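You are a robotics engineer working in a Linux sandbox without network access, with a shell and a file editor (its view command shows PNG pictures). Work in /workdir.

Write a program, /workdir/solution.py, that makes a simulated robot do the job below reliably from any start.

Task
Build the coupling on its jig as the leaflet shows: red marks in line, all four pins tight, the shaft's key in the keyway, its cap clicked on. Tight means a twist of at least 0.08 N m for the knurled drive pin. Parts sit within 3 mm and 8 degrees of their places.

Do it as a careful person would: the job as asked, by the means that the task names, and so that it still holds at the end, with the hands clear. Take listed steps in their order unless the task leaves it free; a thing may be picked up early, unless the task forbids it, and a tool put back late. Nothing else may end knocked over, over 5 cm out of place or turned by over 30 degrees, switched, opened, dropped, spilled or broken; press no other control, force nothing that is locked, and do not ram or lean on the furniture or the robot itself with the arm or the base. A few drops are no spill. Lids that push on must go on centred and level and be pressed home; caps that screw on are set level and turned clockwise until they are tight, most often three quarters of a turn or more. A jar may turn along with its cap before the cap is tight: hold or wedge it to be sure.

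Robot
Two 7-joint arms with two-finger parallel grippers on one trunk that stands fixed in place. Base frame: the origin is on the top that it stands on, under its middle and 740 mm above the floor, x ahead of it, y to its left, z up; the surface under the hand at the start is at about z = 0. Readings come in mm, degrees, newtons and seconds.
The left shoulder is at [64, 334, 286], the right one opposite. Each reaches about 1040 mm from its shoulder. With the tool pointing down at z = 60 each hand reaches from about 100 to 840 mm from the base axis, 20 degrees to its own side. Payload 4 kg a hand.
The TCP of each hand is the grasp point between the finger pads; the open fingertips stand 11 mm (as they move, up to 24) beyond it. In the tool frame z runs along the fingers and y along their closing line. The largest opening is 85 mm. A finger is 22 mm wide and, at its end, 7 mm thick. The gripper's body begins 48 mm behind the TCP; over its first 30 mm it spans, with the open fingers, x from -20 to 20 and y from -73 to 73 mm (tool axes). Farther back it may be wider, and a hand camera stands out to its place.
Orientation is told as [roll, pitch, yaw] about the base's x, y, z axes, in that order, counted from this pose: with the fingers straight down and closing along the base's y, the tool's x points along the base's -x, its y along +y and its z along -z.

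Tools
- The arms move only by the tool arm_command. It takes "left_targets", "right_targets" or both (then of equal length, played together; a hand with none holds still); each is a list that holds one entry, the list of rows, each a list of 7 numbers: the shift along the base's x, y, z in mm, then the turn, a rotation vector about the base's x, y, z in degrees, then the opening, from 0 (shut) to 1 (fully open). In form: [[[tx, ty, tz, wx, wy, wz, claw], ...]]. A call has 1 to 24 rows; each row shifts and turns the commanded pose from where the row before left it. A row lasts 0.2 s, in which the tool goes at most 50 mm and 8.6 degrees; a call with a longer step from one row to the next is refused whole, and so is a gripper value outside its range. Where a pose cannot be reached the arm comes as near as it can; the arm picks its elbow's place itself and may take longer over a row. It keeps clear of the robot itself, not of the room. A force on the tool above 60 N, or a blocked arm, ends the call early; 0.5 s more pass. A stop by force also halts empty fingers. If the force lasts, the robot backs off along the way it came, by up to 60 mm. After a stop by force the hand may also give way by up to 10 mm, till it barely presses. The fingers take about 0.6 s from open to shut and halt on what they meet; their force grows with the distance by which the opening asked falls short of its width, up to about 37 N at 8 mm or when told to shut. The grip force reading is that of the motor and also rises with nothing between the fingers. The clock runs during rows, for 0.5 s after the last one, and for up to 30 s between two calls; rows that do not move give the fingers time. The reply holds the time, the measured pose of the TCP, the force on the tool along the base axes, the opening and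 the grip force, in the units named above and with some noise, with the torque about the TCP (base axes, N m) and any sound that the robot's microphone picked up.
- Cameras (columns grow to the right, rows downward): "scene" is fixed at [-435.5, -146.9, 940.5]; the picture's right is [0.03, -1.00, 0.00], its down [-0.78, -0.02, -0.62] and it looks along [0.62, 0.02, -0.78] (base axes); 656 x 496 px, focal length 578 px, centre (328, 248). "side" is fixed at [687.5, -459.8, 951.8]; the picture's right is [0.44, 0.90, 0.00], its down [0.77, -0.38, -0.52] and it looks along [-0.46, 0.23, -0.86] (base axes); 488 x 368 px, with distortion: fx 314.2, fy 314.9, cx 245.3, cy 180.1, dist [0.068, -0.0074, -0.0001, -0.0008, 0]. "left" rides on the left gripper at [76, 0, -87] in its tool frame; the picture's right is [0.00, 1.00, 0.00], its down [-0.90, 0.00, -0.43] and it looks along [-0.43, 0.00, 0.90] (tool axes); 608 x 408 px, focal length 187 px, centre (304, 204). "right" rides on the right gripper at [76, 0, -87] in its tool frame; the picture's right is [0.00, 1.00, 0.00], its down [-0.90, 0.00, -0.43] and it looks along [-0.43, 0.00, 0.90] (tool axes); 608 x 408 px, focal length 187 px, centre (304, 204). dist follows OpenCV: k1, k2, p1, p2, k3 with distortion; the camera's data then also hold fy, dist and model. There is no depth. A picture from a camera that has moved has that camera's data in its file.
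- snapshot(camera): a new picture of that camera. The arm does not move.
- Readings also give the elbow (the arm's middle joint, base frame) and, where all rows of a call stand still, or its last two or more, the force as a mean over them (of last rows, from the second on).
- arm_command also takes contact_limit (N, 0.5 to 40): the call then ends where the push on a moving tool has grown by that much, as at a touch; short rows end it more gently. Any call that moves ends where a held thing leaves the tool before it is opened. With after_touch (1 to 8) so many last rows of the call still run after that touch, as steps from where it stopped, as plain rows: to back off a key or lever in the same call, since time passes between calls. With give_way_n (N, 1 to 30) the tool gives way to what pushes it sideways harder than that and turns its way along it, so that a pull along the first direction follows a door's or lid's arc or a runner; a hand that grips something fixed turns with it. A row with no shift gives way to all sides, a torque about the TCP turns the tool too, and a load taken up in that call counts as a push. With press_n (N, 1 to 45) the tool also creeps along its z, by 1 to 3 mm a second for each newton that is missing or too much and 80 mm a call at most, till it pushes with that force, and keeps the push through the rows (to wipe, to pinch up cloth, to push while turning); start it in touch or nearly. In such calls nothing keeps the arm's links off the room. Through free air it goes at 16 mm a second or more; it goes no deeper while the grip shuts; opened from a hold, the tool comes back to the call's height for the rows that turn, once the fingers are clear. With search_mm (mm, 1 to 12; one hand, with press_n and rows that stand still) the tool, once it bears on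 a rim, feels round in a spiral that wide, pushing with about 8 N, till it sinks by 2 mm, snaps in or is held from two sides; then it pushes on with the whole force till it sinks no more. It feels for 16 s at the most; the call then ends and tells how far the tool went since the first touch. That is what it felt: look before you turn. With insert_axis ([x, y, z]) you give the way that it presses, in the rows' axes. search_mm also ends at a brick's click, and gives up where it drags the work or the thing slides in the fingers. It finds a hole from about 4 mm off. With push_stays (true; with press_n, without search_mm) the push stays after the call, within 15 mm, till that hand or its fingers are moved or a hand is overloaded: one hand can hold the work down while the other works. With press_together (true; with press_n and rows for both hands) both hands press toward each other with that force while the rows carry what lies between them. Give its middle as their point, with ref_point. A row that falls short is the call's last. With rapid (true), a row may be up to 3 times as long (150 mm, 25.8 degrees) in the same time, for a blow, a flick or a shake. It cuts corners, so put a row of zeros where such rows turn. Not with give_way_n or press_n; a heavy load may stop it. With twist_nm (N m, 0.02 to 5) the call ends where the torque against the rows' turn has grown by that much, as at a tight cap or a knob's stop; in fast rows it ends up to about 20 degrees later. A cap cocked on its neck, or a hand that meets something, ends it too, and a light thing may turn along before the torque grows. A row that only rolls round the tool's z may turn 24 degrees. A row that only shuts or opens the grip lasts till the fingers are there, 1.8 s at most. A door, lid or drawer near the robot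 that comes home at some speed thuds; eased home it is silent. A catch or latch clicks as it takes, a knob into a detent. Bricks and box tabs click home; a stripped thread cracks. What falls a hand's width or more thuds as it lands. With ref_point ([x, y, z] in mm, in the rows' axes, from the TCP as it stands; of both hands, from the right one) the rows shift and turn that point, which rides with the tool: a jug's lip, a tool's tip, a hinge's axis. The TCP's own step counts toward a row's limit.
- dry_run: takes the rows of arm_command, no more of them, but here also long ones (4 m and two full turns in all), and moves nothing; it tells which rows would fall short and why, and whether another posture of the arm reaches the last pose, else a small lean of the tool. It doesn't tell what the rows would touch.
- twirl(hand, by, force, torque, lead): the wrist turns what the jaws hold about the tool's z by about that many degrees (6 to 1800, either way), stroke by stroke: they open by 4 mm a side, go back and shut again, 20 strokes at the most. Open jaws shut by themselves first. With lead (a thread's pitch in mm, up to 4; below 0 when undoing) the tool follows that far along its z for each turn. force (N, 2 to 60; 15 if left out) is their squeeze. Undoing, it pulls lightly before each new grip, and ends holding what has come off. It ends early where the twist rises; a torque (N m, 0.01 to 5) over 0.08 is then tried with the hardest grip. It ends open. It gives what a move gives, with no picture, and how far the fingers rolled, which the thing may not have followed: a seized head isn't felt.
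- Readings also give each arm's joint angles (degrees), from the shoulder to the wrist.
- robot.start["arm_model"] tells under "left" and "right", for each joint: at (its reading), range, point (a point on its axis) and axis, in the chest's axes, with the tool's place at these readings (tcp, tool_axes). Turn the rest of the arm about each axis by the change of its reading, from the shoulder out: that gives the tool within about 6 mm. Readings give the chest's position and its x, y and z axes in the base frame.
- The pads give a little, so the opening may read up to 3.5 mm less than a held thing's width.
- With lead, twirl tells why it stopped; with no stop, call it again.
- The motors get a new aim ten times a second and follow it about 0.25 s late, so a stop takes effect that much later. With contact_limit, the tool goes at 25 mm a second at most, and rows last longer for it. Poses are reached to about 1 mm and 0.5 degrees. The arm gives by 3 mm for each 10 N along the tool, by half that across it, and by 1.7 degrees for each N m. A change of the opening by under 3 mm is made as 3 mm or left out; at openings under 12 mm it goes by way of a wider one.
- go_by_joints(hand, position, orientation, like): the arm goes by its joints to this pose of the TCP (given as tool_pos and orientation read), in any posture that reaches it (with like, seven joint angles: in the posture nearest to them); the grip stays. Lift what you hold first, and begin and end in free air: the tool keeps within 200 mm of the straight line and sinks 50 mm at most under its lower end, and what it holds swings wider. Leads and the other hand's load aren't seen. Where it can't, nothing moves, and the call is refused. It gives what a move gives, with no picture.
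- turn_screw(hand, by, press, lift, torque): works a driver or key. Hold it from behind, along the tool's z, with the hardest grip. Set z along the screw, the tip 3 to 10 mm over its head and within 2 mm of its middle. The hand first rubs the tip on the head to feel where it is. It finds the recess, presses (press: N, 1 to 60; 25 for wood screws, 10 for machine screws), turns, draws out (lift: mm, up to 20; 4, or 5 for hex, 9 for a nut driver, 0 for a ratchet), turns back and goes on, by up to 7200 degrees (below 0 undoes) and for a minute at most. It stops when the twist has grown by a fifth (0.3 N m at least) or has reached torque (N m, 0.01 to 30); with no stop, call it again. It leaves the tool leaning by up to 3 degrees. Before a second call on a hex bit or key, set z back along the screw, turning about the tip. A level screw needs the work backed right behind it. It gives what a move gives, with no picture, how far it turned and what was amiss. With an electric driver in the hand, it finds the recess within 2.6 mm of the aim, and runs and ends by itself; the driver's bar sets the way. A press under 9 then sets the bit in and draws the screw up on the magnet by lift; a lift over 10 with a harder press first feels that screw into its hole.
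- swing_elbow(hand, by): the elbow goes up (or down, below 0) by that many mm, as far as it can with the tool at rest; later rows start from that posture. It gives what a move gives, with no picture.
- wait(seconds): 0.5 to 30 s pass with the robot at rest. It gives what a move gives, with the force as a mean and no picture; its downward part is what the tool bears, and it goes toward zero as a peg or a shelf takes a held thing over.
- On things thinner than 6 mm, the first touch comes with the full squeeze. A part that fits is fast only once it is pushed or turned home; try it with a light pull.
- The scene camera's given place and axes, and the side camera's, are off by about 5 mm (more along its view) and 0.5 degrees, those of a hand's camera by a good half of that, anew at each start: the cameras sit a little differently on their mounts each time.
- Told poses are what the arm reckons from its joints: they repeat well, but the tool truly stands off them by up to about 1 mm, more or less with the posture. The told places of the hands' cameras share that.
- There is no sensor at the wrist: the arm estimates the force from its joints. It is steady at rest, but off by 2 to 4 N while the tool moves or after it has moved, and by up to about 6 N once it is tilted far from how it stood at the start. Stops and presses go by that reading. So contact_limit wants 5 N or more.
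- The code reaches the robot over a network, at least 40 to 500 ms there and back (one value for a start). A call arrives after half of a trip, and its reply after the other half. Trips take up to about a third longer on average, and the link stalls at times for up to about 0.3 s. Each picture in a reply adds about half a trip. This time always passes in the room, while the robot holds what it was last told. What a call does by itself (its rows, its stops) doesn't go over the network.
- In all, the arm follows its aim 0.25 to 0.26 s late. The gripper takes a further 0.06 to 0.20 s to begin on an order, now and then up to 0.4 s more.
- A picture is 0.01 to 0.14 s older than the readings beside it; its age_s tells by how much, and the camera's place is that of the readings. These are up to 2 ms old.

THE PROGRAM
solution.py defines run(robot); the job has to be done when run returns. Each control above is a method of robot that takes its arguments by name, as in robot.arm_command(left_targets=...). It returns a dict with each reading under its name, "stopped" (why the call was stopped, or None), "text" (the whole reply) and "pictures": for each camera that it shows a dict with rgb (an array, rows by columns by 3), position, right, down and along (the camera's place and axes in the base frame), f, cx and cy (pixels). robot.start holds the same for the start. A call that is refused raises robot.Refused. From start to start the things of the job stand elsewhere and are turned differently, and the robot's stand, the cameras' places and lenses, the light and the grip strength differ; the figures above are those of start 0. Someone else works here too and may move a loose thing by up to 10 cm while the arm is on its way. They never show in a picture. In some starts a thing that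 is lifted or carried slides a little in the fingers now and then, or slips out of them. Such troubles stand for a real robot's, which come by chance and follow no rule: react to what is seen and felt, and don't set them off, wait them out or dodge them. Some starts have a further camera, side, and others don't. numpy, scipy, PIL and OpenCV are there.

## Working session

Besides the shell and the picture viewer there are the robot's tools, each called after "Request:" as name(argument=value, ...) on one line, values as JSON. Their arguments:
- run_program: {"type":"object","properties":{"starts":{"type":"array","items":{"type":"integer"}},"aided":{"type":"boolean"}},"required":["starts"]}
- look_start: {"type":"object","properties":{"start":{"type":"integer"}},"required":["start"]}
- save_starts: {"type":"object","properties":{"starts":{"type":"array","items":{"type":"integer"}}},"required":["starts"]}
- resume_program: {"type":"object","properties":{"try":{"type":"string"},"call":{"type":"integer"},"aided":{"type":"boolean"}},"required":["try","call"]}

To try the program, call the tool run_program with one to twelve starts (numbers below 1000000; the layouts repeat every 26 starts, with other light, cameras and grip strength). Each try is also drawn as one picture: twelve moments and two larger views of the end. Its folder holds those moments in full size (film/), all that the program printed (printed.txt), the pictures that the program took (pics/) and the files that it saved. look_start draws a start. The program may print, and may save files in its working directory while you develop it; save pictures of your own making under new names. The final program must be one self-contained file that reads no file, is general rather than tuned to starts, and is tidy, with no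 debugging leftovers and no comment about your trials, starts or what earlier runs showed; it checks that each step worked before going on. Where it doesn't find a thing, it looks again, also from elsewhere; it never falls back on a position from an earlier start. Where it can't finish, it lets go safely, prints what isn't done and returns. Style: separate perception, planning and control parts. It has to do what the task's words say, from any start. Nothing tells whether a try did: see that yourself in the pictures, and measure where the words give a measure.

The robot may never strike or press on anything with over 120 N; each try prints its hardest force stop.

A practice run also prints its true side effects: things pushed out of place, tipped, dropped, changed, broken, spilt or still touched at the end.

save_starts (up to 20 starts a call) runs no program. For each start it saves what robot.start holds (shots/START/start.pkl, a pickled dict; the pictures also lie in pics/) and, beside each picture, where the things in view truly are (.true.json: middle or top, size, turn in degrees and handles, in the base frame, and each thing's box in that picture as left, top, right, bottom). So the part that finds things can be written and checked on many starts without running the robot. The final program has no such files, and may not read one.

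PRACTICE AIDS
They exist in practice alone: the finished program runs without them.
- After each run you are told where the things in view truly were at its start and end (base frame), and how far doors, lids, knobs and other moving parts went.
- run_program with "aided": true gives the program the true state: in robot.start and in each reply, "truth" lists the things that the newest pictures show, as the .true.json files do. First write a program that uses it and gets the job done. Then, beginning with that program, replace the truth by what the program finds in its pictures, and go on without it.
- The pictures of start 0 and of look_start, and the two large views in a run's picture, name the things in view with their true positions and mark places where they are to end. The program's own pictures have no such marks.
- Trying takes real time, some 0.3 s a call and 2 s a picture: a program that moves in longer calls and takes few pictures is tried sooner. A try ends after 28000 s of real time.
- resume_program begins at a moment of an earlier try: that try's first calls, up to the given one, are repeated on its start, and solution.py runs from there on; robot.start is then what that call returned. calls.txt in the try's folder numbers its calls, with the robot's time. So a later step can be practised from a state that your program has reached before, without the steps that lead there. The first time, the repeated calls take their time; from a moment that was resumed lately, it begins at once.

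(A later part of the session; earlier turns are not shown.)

```bash
cd /workdir && cat src/37_strays.py src/36_parts.py src/35_edges.py
```

```text
class ColourVolume:
    """For each point of a box, how well all the views that see it agree on a colour there."""

    STEP = 2.0

    def __init__(self, views, colours, solids, centre, half_size):
        self.half_counts = np.ceil(np.asarray(half_size) / (3 * self.STEP)).astype(int) * 3 + 1
        self.corner, shape = centre - self.STEP * self.half_counts, tuple(2 * self.half_counts + 1)
        points = self.corner + self.STEP * np.indices(shape).reshape(3, shape[0], -1).transpose(1, 2, 0)
        coarse = points.reshape(*shape, 3)[1::3, 1::3, 1::3]
        doubt, seen = dict.fromkeys(colours, 0.0), 0.0
        for view in views:
            lines = sight_lines(coarse.reshape(-1, 3), view.pose[:3, 3])[:, 14::2]
            free = np.reshape(least_gap(solids, lines, np.zeros(lines.shape[1]), 1.0) > 0, coarse.shape[:3])
            free = np.kron(free, np.ones((3, 3, 3))).reshape(points.shape[:2]) * view.shows(points)
            pixels, seen = view.project(points), seen + free
            for colour in doubt:
                doubt[colour] = doubt[colour] + free * (1.0 - sample(view.colours[colour], pixels)) ** 2
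        self.values = {colour: np.float32(np.exp(-2.0 * d) * (1.0 - 0.6 ** (seen + 1))).reshape(shape) for colour, d in doubt.items()}

    def at(self, colour, points):
        return map_coordinates(self.values[colour], np.moveaxis(points - self.corner, -1, 0) / self.STEP, order=1)

    def best_shift(self, probes, reach):
        """Where, within reach of the box's middle, weighted points fit best: as (score, place)."""
        low = self.half_counts - np.int32(np.asarray(reach) / self.STEP)
        size = 2 * (self.half_counts - low) + 1
        total = np.zeros(size, np.float32)
        for colour, points, weight in probes:
            for i, j, k in low + np.round(points / self.STEP).astype(int):
                total += weight * self.values[colour][i:i + size[0], j:j + size[1], k:k + size[2]]
        return total.max(), self.corner + self.STEP * (low + np.unravel_index(total.argmax(), size))


def colour_probes(kind):
    """Points about a part's middle as (colour, points, weight): those in it count for, those round it against."""
    probes = []
    for (radius, z0, z1), colour in zip(kind.looks or kind.profile, kind.colours):
        heights = np.linspace(z0 + 1.5, z1 - 1.5, int((z1 - z0) / 12) + 2)
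        count = 8 if radius < 15.0 else 14
        inside = np.vstack([circle(max(radius - 2.0, 0.6 * radius), z, count) for z in heights])
        outside = np.vstack([circle(radius + 3.5, z, count) for z in heights]
                            + [circle(0.7 * radius, z, count) for z in (z0 - 3.5, z1 + 3.5) if not 0 < z < kind.length])
        share = (z1 - z0) / kind.length
        probes += [(colour, points - kind.length / 2 * UP, sign * share / len(points)) for points, sign in ((inside, 1), (outside, -1))]
    return probes


def fit_stray(views, kind, place, reach, solids):
    """A part that may lie any way within reach (x, y, z) of a place. Gives how sure that is, and the part."""
    probes, random = colour_probes(kind), np.random.default_rng(0)
    volume = ColourVolume(views, set(kind.colours), solids, place, np.add(reach, np.hypot(kind.radius, kind.length / 2) + 6.0))
    guesses = []
    for rise in range(90, -1 if kind.reversible else -91, -15):
        for heading in np.linspace(0, 360, max(1, round(24 * np.cos(np.radians(rise)))), endpoint=False):
            axes = lying_pose(kind, place, heading, rise)[:3, :3]
            score, middle = volume.best_shift([(c, points @ axes.T, w) for c, points, w in probes], reach)
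            guesses.append((score, make_pose(middle, axes)))
    distinct = []
    for _, frame in sorted(guesses, key=lambda guess: -guess[0]):
        if all(frame[:3, 2] @ f[:3, 2] < 0.9 or np.linalg.norm(frame[:3, 3] - f[:3, 3]) > 10.0 for f in distinct):
            distinct.append(frame)

    def colour_score(frames):
        return sum(w * volume.at(c, apply(frames, points)).sum(-1) for c, points, w in probes)

    rated = []
    for frame in distinct[:8]:
        for size in (1.0, 0.6, 0.3):
            frames = frame @ offset_pose(size * random.normal(0, 1, (300, 6)) * [1.5, 1.5, 1.5, 5.0, 5.0, 0.0])
            frame = frames[np.argmax(colour_score(frames))]
        part = Part(kind, frame @ upright(-kind.length / 2 * UP))
        for guess in [part] if kind.reversible or len(kind.profile) > 1 else [part, part.reversed()]:
            share = polish_stray(views, guess, solids)
            rated.append((share * np.sqrt(max(colour_score(guess.pose @ upright(kind.length / 2 * UP)), 0.01)), guess))
    sureness, part = max(rated, key=lambda pair: pair[0])
    return sureness, part.reversed() if kind.reversible and part.tilt > 90.0 else part


def polish_stray(views, part, solids):
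    """Sets a part's whole pose by its edges; gives the share of them that the views bear out."""
    kind = part.kind
    if kind is FLANGE:
        turn_to_mark(views, part)
    frame = part.pose @ upright(kind.length / 2 * UP)
    share, part.pose = polish(views, kind, part.pose, solids, frame, list(range(6 if kind is FLANGE else 5)), (2.5, 2.0, 1.25))
    return share


def settle_stray(views, part, solids):
    """Sets a part that nearly stands or lies on the open bench exactly so."""
    kind, axis = part.kind, part.pose[:3, 2]
    if min(part.tilt, 180.0 - part.tilt) < 12.0 and abs(part.middle[2] - kind.length / 2) < 4.0:
        axis, height = np.sign(axis[2]) * UP, kind.length / 2
    elif abs(part.tilt - 90.0) < 12.0 and abs(part.middle[2] - kind.radius) < 4.0:
        axis, height = unit(axis * (1, 1, 0)), kind.radius
    else:
        return
    across = unit(np.cross(axis, part.pose[:3, 0]))
    part.pose = make_pose(part.middle * (1, 1, 0) + height * UP - kind.length / 2 * axis,
                          np.column_stack([np.cross(across, axis), across, axis]))
    refine_part(views, part, solids)


def shows_in_seat(views, part, solids):
    """Whether the views show a part in that pose on the jig, as far as it stands out."""
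    share, _ = fit_edges(views, part.kind, part.pose, solids, 1.0)
    return share > 0.45


def hide_listed(view, station):
    """Blanks the jig and the listed parts out of a view, and gives it."""
    walls = [(*direction(azimuth), FLANGE_RADIUS) for azimuth in np.arange(0.0, 360.0, 30.0)]
    view.hide_block(Block(station.jig, [*walls, (0, 0, 1, JIG_TOP), (0, 0, -1, -JIG_PLATE[4])], 1.0))
    for part in station.parts:
        view.hide_spheres(part_spheres(part.kind, part.pose))
    return view


def unexplained_spots(views, station, kind, near, half_size):
    """Places on the bench where the views show a patch of this kind's colours, the likeliest first."""
    top = TopView(views, near, half_size, 3.0)
    size = np.sqrt(kind.radius * max(kind.radius, kind.length / 2)) / 3.0
    score = np.zeros(top.cells.shape[:2], np.float32)
    for colour in set(kind.colours):
        free = open_bench(station, top.cells, (JIG_PLATE, *RACKS) if colour == "dark" else (), 4.0)
        for height in (12.0, 30.0):
            shown = top.layer(height, colour) * free
            patch = cv2.GaussianBlur(shown, (0, 0), 0.5 * size) - 2.0 * cv2.GaussianBlur(shown, (0, 0), 3.0 * size)
            score = np.maximum(score, patch)
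    score *= 0.6 + 0.4 * np.exp(-np.linalg.norm((top.cells - near)[..., :2], axis=-1) / 150.0)
    spots = []
    while score.max() > 0.1 and len(spots) < 3:
        spots.append(top.cells[np.unravel_index(score.argmax(), score.shape)])
        score[np.linalg.norm(top.cells - spots[-1], axis=-1) < kind.radius + kind.length / 2 + 10.0] = 0.0
    return spots


def part_pattern(kind):
    """What a loose part looks like from above, about its middle; x points to its mark or along a pin to its head."""
    top = kind.length
    if kind is PIN:
        return [(grid([10, 15, 20, 26], [-4.5, 0, 4.5], [10]), "dark", 1.0),
                (grid([-26, -21, -16, -11], [0], [12]), "pale", 1.0),
                (np.vstack([grid([10, 18, 26], [-15, 15], [5]), grid([37], [-4, 4], [5])]), "bench", 1.0),
                (np.vstack([grid([-24, -16, -8], [-11, 11], [9]), [(-38, 0, 9)]]), "not pale", 1.0)]
    around = (circle(kind.radius + 9, 4, 16), "bench", 0.5)
    if kind is FLANGE:
        return [(np.vstack([circle(55, 12, 20), circle(31, 12, 10)]), "pale", 1.0), (circle(68, 6, 20), "bench", 1.0),
                (grid([36, 42, 48, 54], [0], [12]), "red", 0.3)]
    colour, radii = kind.colours[0], {BUSH: [8.5], SPACER: [14, 18], CAP: [4, 9]}.get(kind, [2, 7])
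    return [(np.vstack([circle(r, top, 12) for r in radii]), colour, 1.5),
            (circle(kind.radius + 5, top, 16), "not " + colour, 1.5), around]


def open_bench(station, points, boxes, margin):
    """Whether points lie clear of the jig's flange, of these boxes and of the stock at the wall."""
    x, y, _ = np.moveaxis((points - station.jig[:3, 3]) @ station.jig[:3, :3], -1, 0)
    free = (np.hypot(x, y) > FLANGE_RADIUS) & (x > STOCK_DEPTH - 80 - station.wall)
    for box_x, box_y, length, width, _ in boxes:
        free &= (np.abs(x - box_x) > length / 2 + margin) | (np.abs(y - box_y) > width / 2 + margin)
    return free


def in_the_open(station, part):
    """Whether nothing but the bench is under a part."""
    axis = np.array([part.point(z) for z in np.linspace(0.0, part.kind.length, 5)])
    return open_bench(station, axis, (JIG_PLATE, *RACKS), 0.0).all()


def find_parts(views, station, centre, half_size, step, kinds, least):
    """The loose parts that the views show in a part of the bench, as (score, part), the surest first."""
    top = TopView(views, centre, half_size, step)
    free, found = open_bench(station, top.cells, RACKS, 0.0), []
    for kind in kinds:
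        score, yaw = top.match(part_pattern(kind), np.arange(0, 360, 7.5) if kind in (PIN, FLANGE) else [0.0])
        score *= free
        for _ in range(kind.count + 3):
            value, place, turn = top.peak(score, yaw)
            if value > least:
                found.append((value, Part(kind, resting_pose(kind, place, turn))))
            score[np.linalg.norm(top.cells - place, axis=-1) < 1.5 * kind.radius + 4] = 0
    kept = []
    for value, part in sorted(found, key=lambda pair: -pair[0]):
        if not any(overlap(part, other) for _, other in kept):
            kept.append((value, part))
    return kept


def overlap(part, other):
    a, b = (np.array([p.point(z)[:2] for z in np.linspace(6, p.kind.length - 6, 6)]) for p in (part, other))
    return np.linalg.norm(a[:, None] - b, axis=-1).min() < 0.7 * (part.kind.radius + other.kind.radius)


def best_views(views, point, count):
    """The views that show a point largest."""
    def size(view):
        toward = point - view.pose[:3, 3]
        return view.shows(point + circle(8.0, 0.0, 6)).all() * view.lens[0, 0] * -toward[2] / (toward @ toward)

    return [view for view in sorted(views, key=size, reverse=True)[:count] if size(view) > 0]


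def refine_part(views, part, solids):
    """Sets a loose part's place and turn on the level by its edges; gives the share of them that the views bear out."""
    turn = 5.0 if part.kind is FLANGE or part.lying else 0.0
    share, part.pose = fit_edges(views, part.kind, part.pose, solids, 4.0, turn)
    return share


def turn_to_mark(views, flange):
    """Turns the flange's pose to its red mark; gives how plainly that shows."""
    turns = flange.pose @ upright((0, 0, 0), np.arange(0.0, 360.0, 1.0))
    marks = apply(turns, grid([36, 42, 48, 54], [-1.5, 1.5], [FLANGE_PLATE]))
    red = sum(sample(view.colours["red"], view.project(marks)).mean(-1) for view in views) / len(views)
    flange.pose = turns[np.argmax(red)]
    return red.max()


def key_at_foot(views, shaft, solids):
    """Which way the shaft's black key points, if it is at the foot. Gives how plainly it shows, and the pose turned to it."""
    heights = np.arange(5.0, 24.0, 3.0)
    key = np.vstack([grid([12.2], [-1.5, 0.0, 1.5], heights), grid([10.8], [-1.8, 1.8], heights)])
    beside = np.array([10.3 * direction(a) + z * UP for a in (-42.0, -32.0, 32.0, 42.0) for z in heights])
    turns = np.arange(0.0, 360.0, 1.0)
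    poses = shaft @ upright((0, 0, 0), turns)
    middles = apply(poses, [(12.0, 0.0, 14.0)])[:, 0]
    total, weight = np.zeros(len(turns)), np.zeros(len(turns))
    for view in views:
        eye = view.pose[:3, 3]
        toward = apply(np.linalg.inv(poses), [eye])[:, 0] - 14.0 * UP
        facing = ramp(unit(toward[:, :2])[:, 0], 0.35, 0.7) * ramp(np.hypot(*unit(toward[0])[:2]), 0.15, 0.4)
        facing *= view.shows(middles) * (least_gap(solids, sight_lines(middles, eye)[:, 16:], np.zeros(14)) > 0)
        inside, outside = (sample(view.colours["shade"], view.project(apply(poses, p))).mean(-1) for p in (key, beside))
        total, weight = total + facing * (inside - outside), weight + facing
    score = total / (weight + 0.15)
    best = np.argmax(score)
    near = np.arange(best - 20, best + 21)
    crest = np.maximum(score[near % 360] - 0.6 * score[best], 0.0) + 1e-9
    return score[best], shaft @ upright((0, 0, 0), np.average(near, weights=crest))


def turn_to_key(views, shaft, solids):
    """Turns the shaft's pose to its key, at whichever end that is; tells whether the views show it."""
    plainness, pose = max((key_at_foot(views, end.pose, solids) for end in (shaft, shaft.reversed())), key=lambda pair: pair[0])
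    if plainness > 0.35:
        shaft.pose = pose
    return plainness > 0.35


def list_parts(views, station):
    """The likeliest loose parts on the whole bench, as many of each kind as the coupling takes."""
    rated = []
    for score, part in find_parts(views, station, station.jig[:3, 3], 680, 2.0, KINDS, 0.25):
        share = refine_part(best_views(views, part.middle, 3), part, [])
        if share > 0.25 and score * share > 0.1:
            rated.append((score * share, part))
    rated.sort(key=lambda pair: -pair[0])
    return [part for kind in KINDS for part in [p for _, p in rated if p.kind is kind][:kind.count]]


def outline(kind, eye):
    """Points and tangents, in the thing's frame, of the rims and silhouettes that an eye sees of it."""
    points, tangents, profile = [], [], kind.looks or kind.profile
    rims = [(r - kind.bevel, z, 0, 0) for r, z0, z1 in profile for z in (z0 + kind.chamfer, z1 - kind.chamfer)]
    for radius, z, x, y in rims + list(kind.mouths):
        count = int(np.clip(3 * radius, 20, 110))
        points.append(circle(radius, z, count, (x, y)))
        tangents.append(np.cross(UP, circle(1.0, 0.0, count)))
    distance = np.hypot(*eye[:2])
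    for radius, z0, z1 in profile:
        if distance > radius + 1.0:
            feet = (radius - kind.bevel / 2) * direction(azimuth_of(eye) + np.degrees(np.arccos(radius / distance)) * np.array([-1, 1]))
            seen_length = (z1 - z0) * distance / np.hypot(distance, eye[2] - (z0 + z1) / 2)
            heights = np.linspace(z0, z1, int(min(seen_length / 2.0, 9.0)) + 2)[1:-1]
            points.append((feet[:, None] + heights[:, None] * UP).reshape(-1, 3))
            tangents.append(np.broadcast_to(UP, points[-1].shape))
    points, tangents = np.vstack(points), np.vstack(tangents)
    rays = sight_lines(points, eye)
    seen = np.ones(len(points), bool)
    for radius, z0, z1 in profile:
        within = np.hypot(rays[..., 0], rays[..., 1]) < radius - kind.bevel - 0.1
        seen &= ~(within & (np.abs(rays[..., 2] - (z0 + z1) / 2) < (z1 - z0) / 2 - kind.chamfer - 0.05)).any(-1)
    return points[seen], tangents[seen]


def sight_lines(points, eye):
    return points[:, None] + np.geomspace(0.4, 110.0, 30)[:, None] * unit(eye - points)[:, None]


class Edges:
    """The edges that a thing should show in one view, and where the picture has them."""

    def __init__(self, view, kind, pose, solids):
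        self.view = view
        eye = view.pose[:3, 3]
        points, tangents = outline(kind, apply(np.linalg.inv(pose), [eye])[0])
        places = apply(pose, points)
        seen = view.shows(places)
        for solid in solids:
            seen &= (solid.gap(sight_lines(places, eye)[:, 16:]) > 0).all(-1)
        self.points = points[seen]
        along = view.project(apply(pose, self.points + 0.1 * tangents[seen])) - self.pixels(pose)
        self.normals = unit(along)[:, ::-1] * [1, -1]
        self.found, self.weights = self.pixels(pose), np.zeros(len(self.points))

    def pixels(self, pose, camera=None):
        return self.view.project(apply(pose, self.points), camera)

    def _contrast(self, pixels):
        ahead, behind = (cv2.remap(self.view.rgb, *np.moveaxis(np.float32(pixels + half * self.normals), -1, 0),
                                   cv2.INTER_CUBIC) for half in (0.5, -0.5))
        return np.linalg.norm(ahead - behind, axis=-1)

    def strength(self, poses):
        """For each pose, how much contrast the picture has across the edges."""
        return np.tanh(self._contrast(self.pixels(poses)) / 30.0).sum(-1)

    def measure(self, pose, reach):
        """Finds the strongest edge within so many pixels of each point."""
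        offsets = np.arange(-reach, reach + 0.01, 0.125)
        pixels = self.pixels(pose) + offsets[:, None, None] * self.normals
        contrast = self._contrast(pixels)
        best = contrast.argmax(0)
        self.found = pixels[best, np.arange(len(best))]
        self.weights = np.clip(contrast.max(0) / 30.0, 0.0, 1.0) * (best > 0) * (best < len(offsets) - 1)

    def misses(self, pose, camera=None):
        return ((self.pixels(pose, camera) - self.found) * self.normals).sum(-1) * self.weights


def slid(pose, moves, frame):
    """The pose shifted and turned by each move (x, y, yaw) in the xy plane of a frame."""
    moves = np.asarray(moves, float)
    return frame @ upright(moves * [1, 1, 0], moves[..., 2]) @ np.linalg.inv(frame) @ pose


def offset_pose(numbers):
    """The pose for a shift (mm) and a rotation vector (degrees)."""
    return make_pose(numbers[..., :3], Rotation.from_rotvec(numbers[..., 3:6], degrees=True).as_matrix())


def edges_in(views, kind, pose, solids):
    return [edges for edges in (Edges(view, kind, pose, solids) for view in views) if len(edges.points) > 10]


def polish(views, kind, pose, solids, frame, freedoms, reaches=(2.0, 1.5, 1.25), stiffness=0.01):
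    """Moves a thing by some of a frame's six freedoms until its edges lie on the nearest ones in the pictures.

    Gives the share of them that do, and the pose."""
    def moved(numbers):
        return frame @ offset_pose(numbers @ np.eye(6)[freedoms]) @ np.linalg.inv(frame) @ pose

    for reach in reaches:
        edges = edges_in(views, kind, pose, solids)
        if not edges:
            return 0.0, pose
        for e in edges:
            e.measure(pose, reach)
        pose = moved(least_squares(lambda n: np.concatenate([e.misses(moved(n)) for e in edges] + [stiffness * n]),
                                   np.zeros(len(freedoms)), loss="cauchy", f_scale=0.4, ftol=1e-4).x)
    return np.concatenate([(np.abs(e.misses(pose)) < 0.5) & (e.weights > 0.3) for e in edges]).mean(), pose


def fit_edges(views, kind, pose, solids, spread=4.0, turn=0.0, frame=None):
    """Searches a plane, the level one unless a frame is given, for the place where a thing's edges show."""
    frame = upright(Part(kind, pose).middle) if frame is None else frame
    edges = edges_in(views, kind, pose, solids)
    if not edges:
        return 0.0, pose
    shifts = np.linspace(-spread, spread, 2 * int(spread) + 1)
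    poses = slid(pose, grid(shifts, shifts, np.linspace(-turn, turn, 2 * int(turn / 2.5) + 1)), frame)
    pose = poses[np.argmax(sum(e.strength(poses) for e in edges))]
    return polish(views, kind, pose, solids, frame, [0, 1, 5] if turn else [0, 1])


CAMERA_DOUBT = np.array([0.02, 0.02, 0.02, 0.4, 0.4, 0.4])  # pixels of misfit for each mm and degree


def calibrate_camera(views, jig):
    """How a hand camera sits off its told place, from views of the jig. Gives that, the jig and the misfit."""
    pivot = upright(jig[:3, 3])
    poses = [fit_edges([view], JIG, jig, [], 18.0, 3.0)[1] for view in views]
    numbers = np.zeros(9)
    for reach in (1.5, 2.0, 1.5):
        edges = [Edges(view, JIG, pose, []) for view, pose in zip(views, poses)]
        edges = [(e, pose) for e, pose in zip(edges, poses) if len(e.points) > 10]
        for e, pose in edges:
            e.measure(pose, reach)

        def misses(n):
            return np.concatenate([e.misses(slid(jig, n[6:], pivot), e.view.told @ offset_pose(n)) for e, _ in edges]
                                  + [np.tile(n[:6] * CAMERA_DOUBT, 100)])

        for scale in (3.0, 0.4):
            numbers = least_squares(misses, numbers, loss="cauchy", f_scale=scale).x
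        poses = [slid(jig, numbers[6:], pivot)] * len(views)
        for view in views:
            view.pose = view.told @ offset_pose(numbers)
    matched = (np.abs(misses(numbers)[:-600]) < 0.6) & (np.concatenate([e.weights for e, _ in edges]) > 0.3)
    return offset_pose(numbers), poses[0], matched.mean()
```

```bash
cd /workdir && cat src/10_geometry.py src/30_vision.py tmp/dbg.py tmp/inj.py tmp/fake.py tmp/stray.py
```

```text
from contextlib import suppress
from dataclasses import dataclass, field

import cv2
import numpy as np
from scipy.ndimage import map_coordinates
from scipy.optimize import least_squares
from scipy.sparse.csgraph import dijkstra
from scipy.spatial.transform import Rotation

# ======================================================================================
# Geometry helpers (mm and degrees; a pose is a 4 x 4 matrix)
# ======================================================================================

UP = np.array([0.0, 0.0, 1.0])
TOOL_DOWN = np.diag([-1.0, 1.0, -1.0])
SIDES = ("left", "right")


def other_side(side):
    return SIDES[side == SIDES[0]]


def unit(v):
    v = np.asarray(v, float)
    return v / np.maximum(np.linalg.norm(v, axis=-1, keepdims=True), 1e-9)


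def wrap(angle):
    return (angle + 180.0) % 360.0 - 180.0


def direction(azimuth):
    a = np.radians(azimuth)
    return np.stack([np.cos(a), np.sin(a), np.zeros_like(a)], -1)


def azimuth_of(v):
    return np.degrees(np.arctan2(v[..., 1], v[..., 0]))


def spin(axis, angle):
    """Rotation matrices about the coordinate axis with that index."""
    a = np.radians(np.asarray(angle, float))
    i, j = (axis + 1) % 3, (axis + 2) % 3
    m = np.zeros(a.shape + (3, 3))
    m[..., axis, axis] = 1.0
    m[..., i, i] = m[..., j, j] = np.cos(a)
    m[..., j, i] = np.sin(a)
    m[..., i, j] = -np.sin(a)
    return m


def make_pose(position=(0, 0, 0), axes=np.eye(3)):
    position = np.asarray(position, float)
    pose = np.zeros(np.broadcast_shapes(position.shape[:-1], axes.shape[:-2]) + (4, 4))
    pose[..., :3, :3], pose[..., :3, 3], pose[..., 3, 3] = axes, position, 1.0
    return pose


def upright(position, yaw=0.0):
    return make_pose(position, spin(2, yaw))


def tool_pose(position, heading, lean=0.0):
    """Jaws level, the hand camera toward the heading, the fingers leaning that way too."""
    return make_pose(position, spin(2, np.asarray(heading) + 180.0) @ spin(1, lean) @ TOOL_DOWN)


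def shifted(pose, shift):
    return make_pose(pose[..., :3, 3] + shift, pose[..., :3, :3])


def backed_off(pose, distance):
    return shifted(pose, -distance * pose[..., :3, 2])


def apply(pose, points):
    """Points (n x 3) in the frame of each pose, told in the frame that the poses are in."""
    return np.asarray(points, float) @ np.swapaxes(pose[..., :3, :3], -1, -2) + pose[..., None, :3, 3]


def turn_between(start, end):
    return Rotation.from_matrix(end[:3, :3] @ start[:3, :3].T).as_rotvec(degrees=True)


def circle(radius, z=0.0, count=24, centre=(0.0, 0.0)):
    return radius * direction(np.arange(count) * 360.0 / count) + [centre[0], centre[1], z]


def grid(*axes):
    return np.stack(np.meshgrid(*axes, indexing="ij"), -1).reshape(-1, len(axes)).astype(float)


# ======================================================================================
# Perception
# ======================================================================================

def ramp(values, zero, one):
    return np.clip((values - zero) / (one - zero), 0.0, 1.0)


def sample(image, pixels):
    pixels = np.asarray(pixels, np.float32)
    return cv2.remap(image, pixels[..., 0], pixels[..., 1], cv2.INTER_LINEAR, borderMode=cv2.BORDER_CONSTANT)


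class View:
    """One picture with its camera, what the robot and the leaflet hide of it, and its colours by class."""

    FAR = 5000.0

    def __init__(self, name, picture, robot_spheres):
        self.name = name
        self.told = make_pose(picture["position"], unit([picture[k] for k in ("right", "down", "along")]).T)
        self.pose = self.told
        self.lens = np.array([[picture["f"], 0, picture["cx"] - 0.5],
                              [0, picture.get("fy", picture["f"]), picture["cy"] - 0.5], [0, 0, 1]])
        rgb = np.ascontiguousarray(picture["rgb"][..., :3])
        if "dist" in picture:
            rgb = cv2.undistort(rgb, self.lens, np.array(picture["dist"], float))
        self.rgb = cv2.GaussianBlur(rgb.astype(np.float32), (0, 0), 0.6)
        self.size = rgb.shape[1::-1]
        self.open_range = np.full(rgb.shape[:2], self.FAR, np.float32)  # how far each pixel sees before something hides it
        self.hide_spheres(robot_spheres)
        self.colours = self._classify()

    def project(self, points, pose=None):
        pose = self.pose if pose is None else pose
        local = (points - pose[:3, 3]) @ pose[:3, :3] @ self.lens.T
        return local[..., :2] / np.maximum(local[..., 2:], 1.0)

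    def rays(self, stride):
        columns, rows = np.meshgrid(*[np.arange(0, n, stride) + (stride - 1) / 2 for n in self.size])
        pixels = np.stack([columns, rows, np.ones_like(rows)], -1)
        return unit(pixels @ np.linalg.inv(self.lens).T @ self.pose[:3, :3].T).astype(np.float32)

    def hide_spheres(self, spheres):
        toward = spheres[:, :3] - self.pose[:3, 3]
        distance = np.linalg.norm(toward, axis=1)
        radius = spheres[:, 3] + 2.0 + 0.008 * distance
        outside = distance > radius + 20.0
        edge = np.sqrt(1.0 - (radius[outside] / distance[outside]) ** 2)
        hidden = self.rays(4) @ unit(toward[outside]).T.astype(np.float32) > edge
        self._hide(np.where(hidden, np.float32(distance - radius)[outside], np.float32(self.FAR)).min(-1, initial=self.FAR))

    def hide_block(self, block):
        slopes = self.rays(4) @ block.normals.T
        ranges = (block.offsets - block.normals @ self.pose[:3, 3]) / np.where(np.abs(slopes) < 1e-6, 1e-6, slopes)
        enter, leave = np.where(slopes < 0, ranges, 0.0).max(-1), np.where(slopes < 0, self.FAR, ranges).min(-1)
        self._hide(np.where(enter < leave, enter, self.FAR))

    def _hide(self, ranges):
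        ranges = cv2.resize(np.float32(ranges), self.size, interpolation=cv2.INTER_NEAREST)
        self.open_range = np.minimum(self.open_range, cv2.erode(ranges, np.ones((3, 3))))
        self.visible = np.float32(self.open_range >= self.FAR)

    def shows(self, points):
        """Whether points (n x 3 or m x n x 3) are in the picture with nothing known to hide them."""
        pixels = np.round(self.project(points))
        ranges = sample(self.open_range, pixels.reshape(-1, *pixels.shape[-2:])).reshape(pixels.shape[:-1])
        return ranges > np.linalg.norm(points - self.pose[:3, 3], axis=-1)

    def _classify(self):
        """Soft colour classes, taken relative to the blue bench so that the light drops out."""
        log = np.log(self.rgb + 6.0)
        blue, light = log[..., 2] - log[..., 0], log.mean(-1)
        likely = (light > np.log(60.0)) & (log[..., 2] - log[..., 1] > 0.06) & (self.visible > 0)
        if likely.sum() < 500:
            likely = self.visible >= 0
        level = np.percentile(blue[likely], 80)
        for _ in range(3):
            level = np.median(blue[likely & (np.abs(blue - level) < 0.07)])
        log = log - np.median(log[likely & (np.abs(blue - level) < 0.07)], axis=0)
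        warm, red, light = log[..., 0] - log[..., 2], log[..., 0] - log[..., 1], log.mean(-1)
        bench = ramp(warm, 0.21, 0.11) * ramp(red, -0.22, -0.12) * ramp(light, -1.15, -0.85) * ramp(light, 0.6, 0.4)
        plain = (1.0 - bench) * ramp(warm, 0.85, 0.6)
        pure_red = ramp(red - 0.62 * warm, -0.03, 0.1)
        return {"bench": bench,
                "shade": ramp(light, 0.0, -1.0),
                "dark": plain * ramp(light, 0.0, -0.35),
                "black": plain * ramp(light, -0.25, -0.6),
                "pale": plain * ramp(light, -0.5, -0.15),
                "orange": ramp(warm, 0.6, 1.0) * (1.0 - pure_red),
                "red": ramp(red, 0.4, 0.7) * pure_red}


class TopView:
    """Several pictures fused into maps of a part of the bench, one for each height and colour."""

    def __init__(self, views, centre, half_size, step):
        self.views, self.step = views, step
        self.count = (2 * np.asarray(half_size, float) / step * np.ones(2)).astype(int) + 1
        self.corner = np.asarray(centre[:2], float) - (self.count - 1) / 2 * step
        self.cells = np.dstack([*np.meshgrid(*[c + step * np.arange(n) for c, n in zip(self.corner, self.count)]),
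                                np.zeros(self.count[::-1])])
        self.weights = [view.visible * cv2.resize(np.maximum(-view.rays(8)[..., 2], 0.0) ** 4, view.size)
                        for view in views]
        self.layers = {}

    def layer(self, height, colour):
        """How much each cell shows that colour ("not ..." turns it round); 0 where nothing sees it."""
        if (height, colour) not in self.layers:
            total, seen = 0.0, 1e-4
            for view, weight in zip(self.views, self.weights):
                shade = view.colours[colour.removeprefix("not ")]
                shade = 1.0 - shade if colour.startswith("not ") else shade
                plane = np.array([[self.step, 0, 0], [0, self.step, 0], [*self.corner, height] - view.pose[:3, 3]])
                both = cv2.warpPerspective(np.dstack([shade * weight, weight]).astype(np.float32),
                                           view.lens @ view.pose[:3, :3].T @ plane.T, tuple(self.count),
                                           flags=cv2.INTER_LINEAR | cv2.WARP_INVERSE_MAP)
                sharpness = (view.lens[0, 0] / max(view.pose[2, 3] - height, 60.0)) ** 2
                total, seen = total + sharpness * both[..., 0], seen + sharpness * both[..., 1]
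            self.layers[height, colour] = (total / seen).astype(np.float32)
        return self.layers[height, colour]

    def match(self, pattern, yaws=(0.0,)):
        """Best score and yaw in each cell for a pattern: groups of (points, colour, weight)."""
        pad = int(max(np.linalg.norm(points[:, :2], axis=1).max() for points, _, _ in pattern) / self.step) + 2
        padded = {(z, colour): np.pad(self.layer(z, colour), pad)
                  for points, colour, _ in pattern for z in set(points[:, 2])}
        columns, rows = self.count
        best, best_yaw = np.zeros((rows, columns), np.float32), np.zeros((rows, columns))
        for yaw in yaws:
            score = np.ones((rows, columns), np.float32)
            for points, colour, weight in pattern:
                offsets = np.round((points @ spin(2, yaw).T)[:, :2] / self.step).astype(int) + pad
                share = sum(padded[z, colour][j:j + rows, i:i + columns] for (i, j), z in zip(offsets, points[:, 2]))
                score *= (share / len(points)) ** weight
            best_yaw[score > best] = yaw
            best = np.maximum(best, score)
        return best, best_yaw

    def peak(self, score, yaw):
        """The best cell of a match, as (score, place, yaw)."""
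        smooth = cv2.GaussianBlur(score, (0, 0), 1.0)
        index = np.unravel_index(np.argmax((smooth + score) * (score > 0)), score.shape)
        return float(score[index]), self.cells[index].copy(), float(yaw[index])


def search(views, pattern, centre, half_size, steps):
    """Coarse to fine search for one turnable thing; steps are (mm, degrees). Gives score and pose."""
    yaw, spread = 0.0, 180.0
    for step, yaw_step in steps:
        top = TopView(views, centre, half_size, step)
        score, centre, yaw = top.peak(*top.match(pattern, yaw + np.arange(-spread, spread, yaw_step)))
        half_size, spread = 3 * step + max(np.abs(p[:, :2]).max() for p, _, _ in pattern), 1.5 * yaw_step
    return score, upright(centre, yaw)


def box_top(box, inset):
    x, y, length, width, height = box
    return grid(x + np.array([-1, 1]) * (length / 2 - inset), y + np.linspace(-1, 1, 6) * (width / 2 - inset), [height])


def box_surroundings(box, distance):
    x, y, length, width, _ = box
    ends = grid([x], y + np.array([-1, 1]) * (width / 2 + distance), [0])
    return np.vstack([ends, grid(x + np.array([-1, 1]) * (length / 2 + distance),
                                 y + np.linspace(-0.5, 0.5, 4) * width, [0])])


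def find_jig(views):
    """The fixed flange on its dark plate between the two racks."""
    pattern = [(np.vstack([circle(53, JIG_TOP, 16), circle(23, JIG_TOP, 6)]), "pale", 1.0),
               (circle(72, JIG_TOP, 16), "not pale", 1.0),
               (box_top(JIG_PLATE, 8), "not bench", 0.5),
               (np.vstack([box_top(rack, 8) for rack in RACKS]), "dark", 1.0),
               (np.vstack([box_surroundings(box, 14) for box in (JIG_PLATE, *RACKS)]), "bench", 1.0)]
    return search(views, pattern, (300, 0), (650, 800), [(8, 4), (2, 1)])


def leaflet_face(across, rise):
    _, depth, height = LEAFLET
    points = grid([0], across, rise)
    points[:, 0] = depth / 2 - points[:, 2] * depth / height
    return points


def find_leaflet(views, jig):
    """The white card that leans back from the jig."""
    half, depth = LEAFLET[0] / 2, LEAFLET[1]
    across = np.linspace(8 - half, half - 8, 9)
    pattern = [(leaflet_face(across, [8]), "pale", 1.0),
               (leaflet_face([8 - half, half - 8], [8, 40, 80, 130]), "pale", 1.0),
               (leaflet_face(across, [130, 250]), "pale", 0.5),
               (grid([depth / 2 + 10], across, [0]), "bench", 1.0),
               (leaflet_face([-10 - half, half + 10], [0, 8, 40]), "bench", 1.0)]
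    return search(views, pattern, apply(jig, [(-280, 0, 0)])[0], 560, [(6, 3), (2, 1)])


def find_back_wall(views, jig):
    """How far behind the jig the bench ends."""
    top = TopView(views, apply(jig, [(-300, 0, 0)])[0], 800, 6)
    behind = -(top.cells - jig[:3, 3]) @ jig[:3, 0]
    beside = np.abs((top.cells - jig[:3, 3]) @ jig[:3, 1])
    cells = behind[(top.layer(0.0, "bench") > 0.4) & (beside < 600) & (behind > 0)]
    counts, edges = np.histogram(cells, np.arange(0, 900, 12))
    return float(edges[np.argmax(counts < 8)])


import pickle, time, traceback, copy, sys
np.set_printoptions(precision=1,suppress=True,linewidth=200)
LOG=open('log.txt','w')
def log(*a): print(*a,file=LOG,flush=True)
def note(*a): print(*a);log(*a)
_call=Arms.call;NC=[0];TRUTH=[[]];KEEP=[]
def _logged(self,control,**a):
    side=a.get('hand') or ('left' if 'left_targets' in a else 'right')
    opt={k:v for k,v in a.items() if k not in('left_targets','right_targets','hand','position','orientation','like')}
    try: r=_call(self,control,**a)
    except self.robot.Refused as e: log('  REFUSED',control,e);raise
    NC[0]+=1;extra=[l[:90] for l in r['text'].split('\n') if l and not l.startswith(('left','right','time_s','chest'))]
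    log('  ',NC[0],r['time_s'],sys._getframe(2).f_code.co_name,control[:5],side[0],opt or '',*[r[side+'_'+k] for k in('tool_pos','wrist_force','grip_width')],extra or '')
    return r
Arms.call=_logged
def _look(self,camera):
    r=self.robot.snapshot(camera=camera);NC[0]+=1;TRUTH[0]=r.get('truth',[])
    v=self.view_of(camera,r['pictures'][camera]);v.n=NC[0];log('  ',NC[0],'look',camera,sys._getframe(1).f_code.co_name)
    st=self.planner.station
    KEEP.append(dict(n=NC[0],width=self.width(camera),by=sys._getframe(1).f_code.co_name,cam=camera,pic={k:(cv2.imencode('.png',np.ascontiguousarray(x[...,:3]))[1].tobytes() if k=='rgb' else x) for k,x in r['pictures'][camera].items()},fix=self.camera_fix.get(camera),tool=self.pose(camera) if camera in SIDES else None,truth=TRUTH[0],
      sph=self.planner.robot_spheres({s:self.spheres(s) for s in SIDES}).astype(np.float32),jig=st.jig,leaflet=st.leaflet,wall=st.wall,parts=[(p.kind.name,p.pose,p.fitted) for p in st.parts]))
    return v
Arms.look=_look
TN={'bush':'bush','spigot':'spigot','spacer':'spacer','flange':'flange','pin':'drive pin','shaft':'keyed shaft','cap':'cap'}
def true_near(kind,p):
    T=[t for t in TRUTH[0] if TN[kind.name] in t['name'] and 'box' not in t['name']]
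    return min(T,key=lambda t:np.linalg.norm(t['centre']-p)) if T else None
def against_truth(p):
    t=true_near(p.kind,p.middle)
    return f"err {(p.middle-t['centre']).round(1)} tilt {round(p.tilt)}/{t['tilt']}"+(f" yaw {round(wrap(t['yaw']-90-azimuth_of(p.pose[:3,0])))}" if p.kind.keyed and p.tilt<10 else '') if t else 'no truth'
_see=Eyes.see_coupling;HELD=[None]
def _seec(self,side):
    r=_see(self,side);t,hold=HELD[0];log('     in hand',against_truth(Part(t.part.kind,self.arms.pose(side)@hold)),'base',r[:2,3],round(azimuth_of(r[:3,0]),1));return r
Eyes.see_coupling=_seec
_gr=Hands.grasp
def _grasp(self,t,g):
    h=_gr(self,t,g);HELD[0]=t,h
    DROP[0]=None
    if RNG[0].random()<INJECT.get(t.part.kind.name,0) and DROPPED[0]<MAXDROPS: DROP[0]=RNG[0].random()**DROPBIAS
    return h
Hands.grasp=_grasp
INJECT={};DROP=[None];RNG=[np.random.default_rng(0)];DROPPED=[0];MAXDROPS=6;DROPBIAS=.5
_ta=Arms._travel_alone
def _travel(self,side,goal,path=None):
    if DROP[0] is None or not len(self.load[side]) or not path: return _ta(self,side,goal,path)
    Q=np.array([self.planner.joints[side],*path]);L=np.r_[0,np.cumsum(np.abs(np.diff(Q,axis=0)).max(1))];x=min(DROP[0]*1.15,1)*L[-1];DROP[0]=None;DROPPED[0]+=1
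    for q in [*Q[1:][L[1:]<x],np.array([np.interp(x,L,c) for c in Q.T])]: self._swing(side,q)
    self.set_opening(side,self.width(side)+8);self.call('wait',seconds=1.);self.set_opening(side,0)
    p=Part(HELD[0][0].part.kind,self.pose(side)@HELD[0][1])
    raise Trouble(f'INJECTED drop at {p.middle.round()} tilt {round(p.tilt)} from jig {round(np.linalg.norm((p.middle-self.planner.station.jig[:3,3])[:2]))}')
Arms._travel_alone=_travel
_fs=fit_stray
def fit_stray(views,kind,place,reach,solids):
    t=time.time();s,p=_fs(views,kind,place,reach,solids);log('     stray',kind.name,'at',place,[v.n for v in views],'sure %.2f'%s,p.middle,against_truth(p),'%.0fs'%(time.time()-t));return s,p
_us=unexplained_spots
def unexplained_spots(*a):
    r=_us(*a);log('     spots',r);return r
def shows_in_seat(views,part,solids,_f=shows_in_seat):
    r=_f(views,part,solids);log('     seat',part.kind.name,'%.2f'%fit_edges(views,part.kind,part.pose,solids,1.0)[0],r,against_truth(part));return r
def refine_part(views,part,solids,_f=refine_part):
    r=_f(views,part,solids)
    if sys._getframe(1).f_code.co_name!='list_parts': log('     refine',part.kind.name,'%.2f'%r,against_truth(part))
    return r
_co=Hands.carry_out
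def _carry(self,t,*a):
    lean=lambda T:round(np.degrees(np.arctan2(T[2,0],-T[2,2])))
    log('TRANSFER',t.part.kind.name,t.part.middle,t.pick.side,'stage' if t.seat.on_bench else '',lean(t.pick.poses[0]),lean(t.place.poses[0]),t.width,t.opening,round(t.cost,1),t.pick.joints,t.place.joints)
    return _co(self,t,*a)
Hands.carry_out=_carry
_att=Job.attempt
def _attempt(self,name,*a):
    log('STEP',name,'after call',NC[0]);st=self.station
    pickle.dump(dict(left=len(self.steps),station=(st.jig,st.leaflet,st.wall,[(p.kind.name,p.pose,p.fitted) for p in st.parts],st.surveyed),fix=self.arms.camera_fix,seen=self.eyes.jig_as_seen,rest=self.planner.rest,resting=self.arms.resting,opening=self.arms.opening,
       start={k:({c:{'position':p['position']} for c,p in v.items()} if k=='pictures' else v) for k,v in self.start.items() if k!='truth'}),open('state_%d.pkl'%NC[0],'wb'))
    return _att(self,name,*a)
Job.attempt=_attempt
_print=print
def print(*a,**k):
    _print(*a,**k)
    if 'file' not in k: _print('>>',*a,file=LOG,flush=True)
def note(*a): print(*a)
RESUME=None
def run(robot):
    RNG[0]=np.random.default_rng(int(robot.start['pictures']['scene']['rgb'].sum()))
    try:
        if RESUME:
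            import base64
            S=pickle.loads(base64.b64decode(RESUME[1]));now=robot.start;robot.start=S['start'];job=Job(robot);robot.start=now;st=job.station;NC[0]=RESUME[0]
            st.jig,st.leaflet,st.wall,P,st.surveyed=S['station'];st.parts=[Part([k for k in KINDS if k.name==n][0],p,f) for n,p,f in P]
            job.arms.camera_fix,job.eyes.jig_as_seen,job.planner.rest,job.arms.resting,job.arms.opening=S['fix'],S['seen'],S['rest'],S['resting'],S['opening']
            job.steps=job.steps[-S['left']:];job.start=S['start'];job.arms.call('wait',seconds=0.5)
        else: job=Job(robot);job.start=dict(robot.start)
        job.run()
    except Exception: print(traceback.format_exc())
    pickle.dump(KEEP,open('keep.pkl','wb'))
INJECT=dict(bush=.4,spigot=.7,spacer=.7,flange=.6,pin=.3,shaft=.7,cap=.7);MAXDROPS=9
exec(open('/workdir/tmp/lib.py').read())
JIGS=pickle.load(open('/workdir/tmp/jigs.pkl','rb'))
NAMES={'buffer bush':BUSH,'centring spigot':SPIGOT,'bronze spacer':SPACER,'coupling flange':FLANGE,'keyed shaft':SHAFT,'shaft cap':CAP,'knurled drive pin':PIN}
def true_parts(T,n=None):
    out=[]
    for t in T:
        k=NAMES.get(t['name'])
        if not k: continue
        c=np.array(t['centre'],float)
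        if t['tilt']>45:
            P=lying_pose(k,c,t['yaw'] if n is None else pickle.load(open('/workdir/tmp/ph.pkl','rb'))[n,tuple(c)],90-t['tilt'])
            if t['tilt']==90:P[2,3]=k.radius
        else: P=upright(c-UP*k.length/2,t['yaw']-90)
        out.append(Part(k,P))
    return out
class Fake:
    class Refused(Exception): pass
    def __init__(s,n):
        s.start=load(n);s.r=dict(s.start);s.m={k:ArmModel(s.start,k) for k in SIDES};s.calls=0
    def set(s,side,q):
        T=s.m[side].forward(q);s.r=dict(s.r)
        s.r[side+'_joint angles']=q.tolist();s.r[side+'_tool_pos']=T[:3,3].tolist();s.r[side+'_orientation']=Rotation.from_matrix(T[:3,:3]@TOOL_DOWN).as_euler('xyz',degrees=True).tolist();s.calls+=1
        return s.r
    def go_by_joints(s,hand,position,orientation,like):
        s.r['time_s']+=1.2+np.abs(np.subtract(like,s.r[hand+'_joint angles'])).max()/20
        return s.set(hand,np.array(like))
def world(n):
    R=Fake(n);st=Station();st.jig,st.leaflet=JIGS[n];st.wall=528.
    pl=Planner(R.start,st);ar=Arms(R,pl);pl.choose_rest();return R,st,pl,ar
DATA={0:'007',14:'007',3:'008',6:'008',9:'008',17:'008',22:'008',24:'008'}
def data(n):
    out,jig,leaf,wall,fix,T=pickle.load(open(f'/workdir/runs/{DATA[n]}_start{n}/out.pkl','rb'))
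    st=Station(jig,leaf,wall);V=[]
    for tag,cam,pic,sph,q in out:
        v=View(cam,pic,sph);v.pose=v.told@fix.get(cam,np.eye(4));v.hide_block(planner_of(st).leaflet(5.));v.tag=tag;V.append(v)
    return st,V,T
def crop(v,X,half=36,scale=4,g=.7):
    u=v.project(np.array([X],float))[0];M=np.array([[1/scale,0,u[0]-half],[0,1/scale,u[1]-half]])
    im=cv2.warpAffine(v.rgb,M,(2*half*scale,2*half*scale),flags=cv2.INTER_CUBIC|cv2.WARP_INVERSE_MAP)
    return gamma(np.clip(im,0,255),g).copy(),lambda P:(P-(u-half))*scale
def data2(n):
    st,V,T=data(n)
    import os
    f=f'/workdir/tmp/fix{n}.pkl'
    if not os.path.exists(f): pickle.dump({side:calibrate_camera([v for v in V if v.tag=='survey' and v.name==side][:7],st.jig)[0] for side in SIDES},open(f,'wb'))
    F=pickle.load(open(f,'rb'))
    for v in V: v.pose=v.told@F.get(v.name,np.eye(4))
    return st,V,T
KN={k.name:k for k in KINDS}
def kept(run):
    out=[]
    for d in pickle.load(open(f'/workdir/runs/{run}/keep.pkl','rb')):
        d['pic']['rgb']=cv2.imdecode(np.frombuffer(d['pic']['rgb'],np.uint8),1);out.append(d)
    return out
def view_of(d):
    v=View(d['cam'],d['pic'],d['sph'].astype(float))
    if d['fix'] is not None: v.pose=v.told@d['fix']
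    st=Station(d['jig'],d['leaflet'],d['wall'],[Part(KN[n],p,f) for n,p,f in d['parts']])
    if st.leaflet is not None: v.hide_block(planner_of(st).leaflet(5.))
    return v,st
def draw(im,v,P,col=(0,255,0),sc=1,closed=True):
    cv2.polylines(im,[np.round(((v.project(np.array(P,float))+.5)*sc-.5)*8).astype(np.int32)],closed,col,1,cv2.LINE_AA,3)

def planner_of(st):
    pl=Planner.__new__(Planner);pl.station=st;return pl
exec(open('/workdir/tmp/fake.py').read())
def overlay(views,part,count=6,half=30,scale=3):
    ims=[]
    for v in views[:count]:
        px=v.lens[0,0]/np.linalg.norm(part.middle-v.pose[:3,3]);h=int(px*(np.hypot(part.kind.radius,part.kind.length/2)+8));sc=max(1,round(90/h))
        im,f=crop(v,part.middle,h,sc,.8);pts,_=outline(part.kind,apply(np.linalg.inv(part.pose),[v.pose[:3,3]])[0])
        for u in f(v.project(apply(part.pose,pts))): cv2.circle(im,tuple(np.round(u).astype(int)),1 if sc>2 else 0,(0,255,0),-1)
        ims.append(cv2.resize(im,(170,170),interpolation=cv2.INTER_AREA))
    while len(ims)<count: ims.append(ims[0]*0)
    return np.hstack(ims)
```

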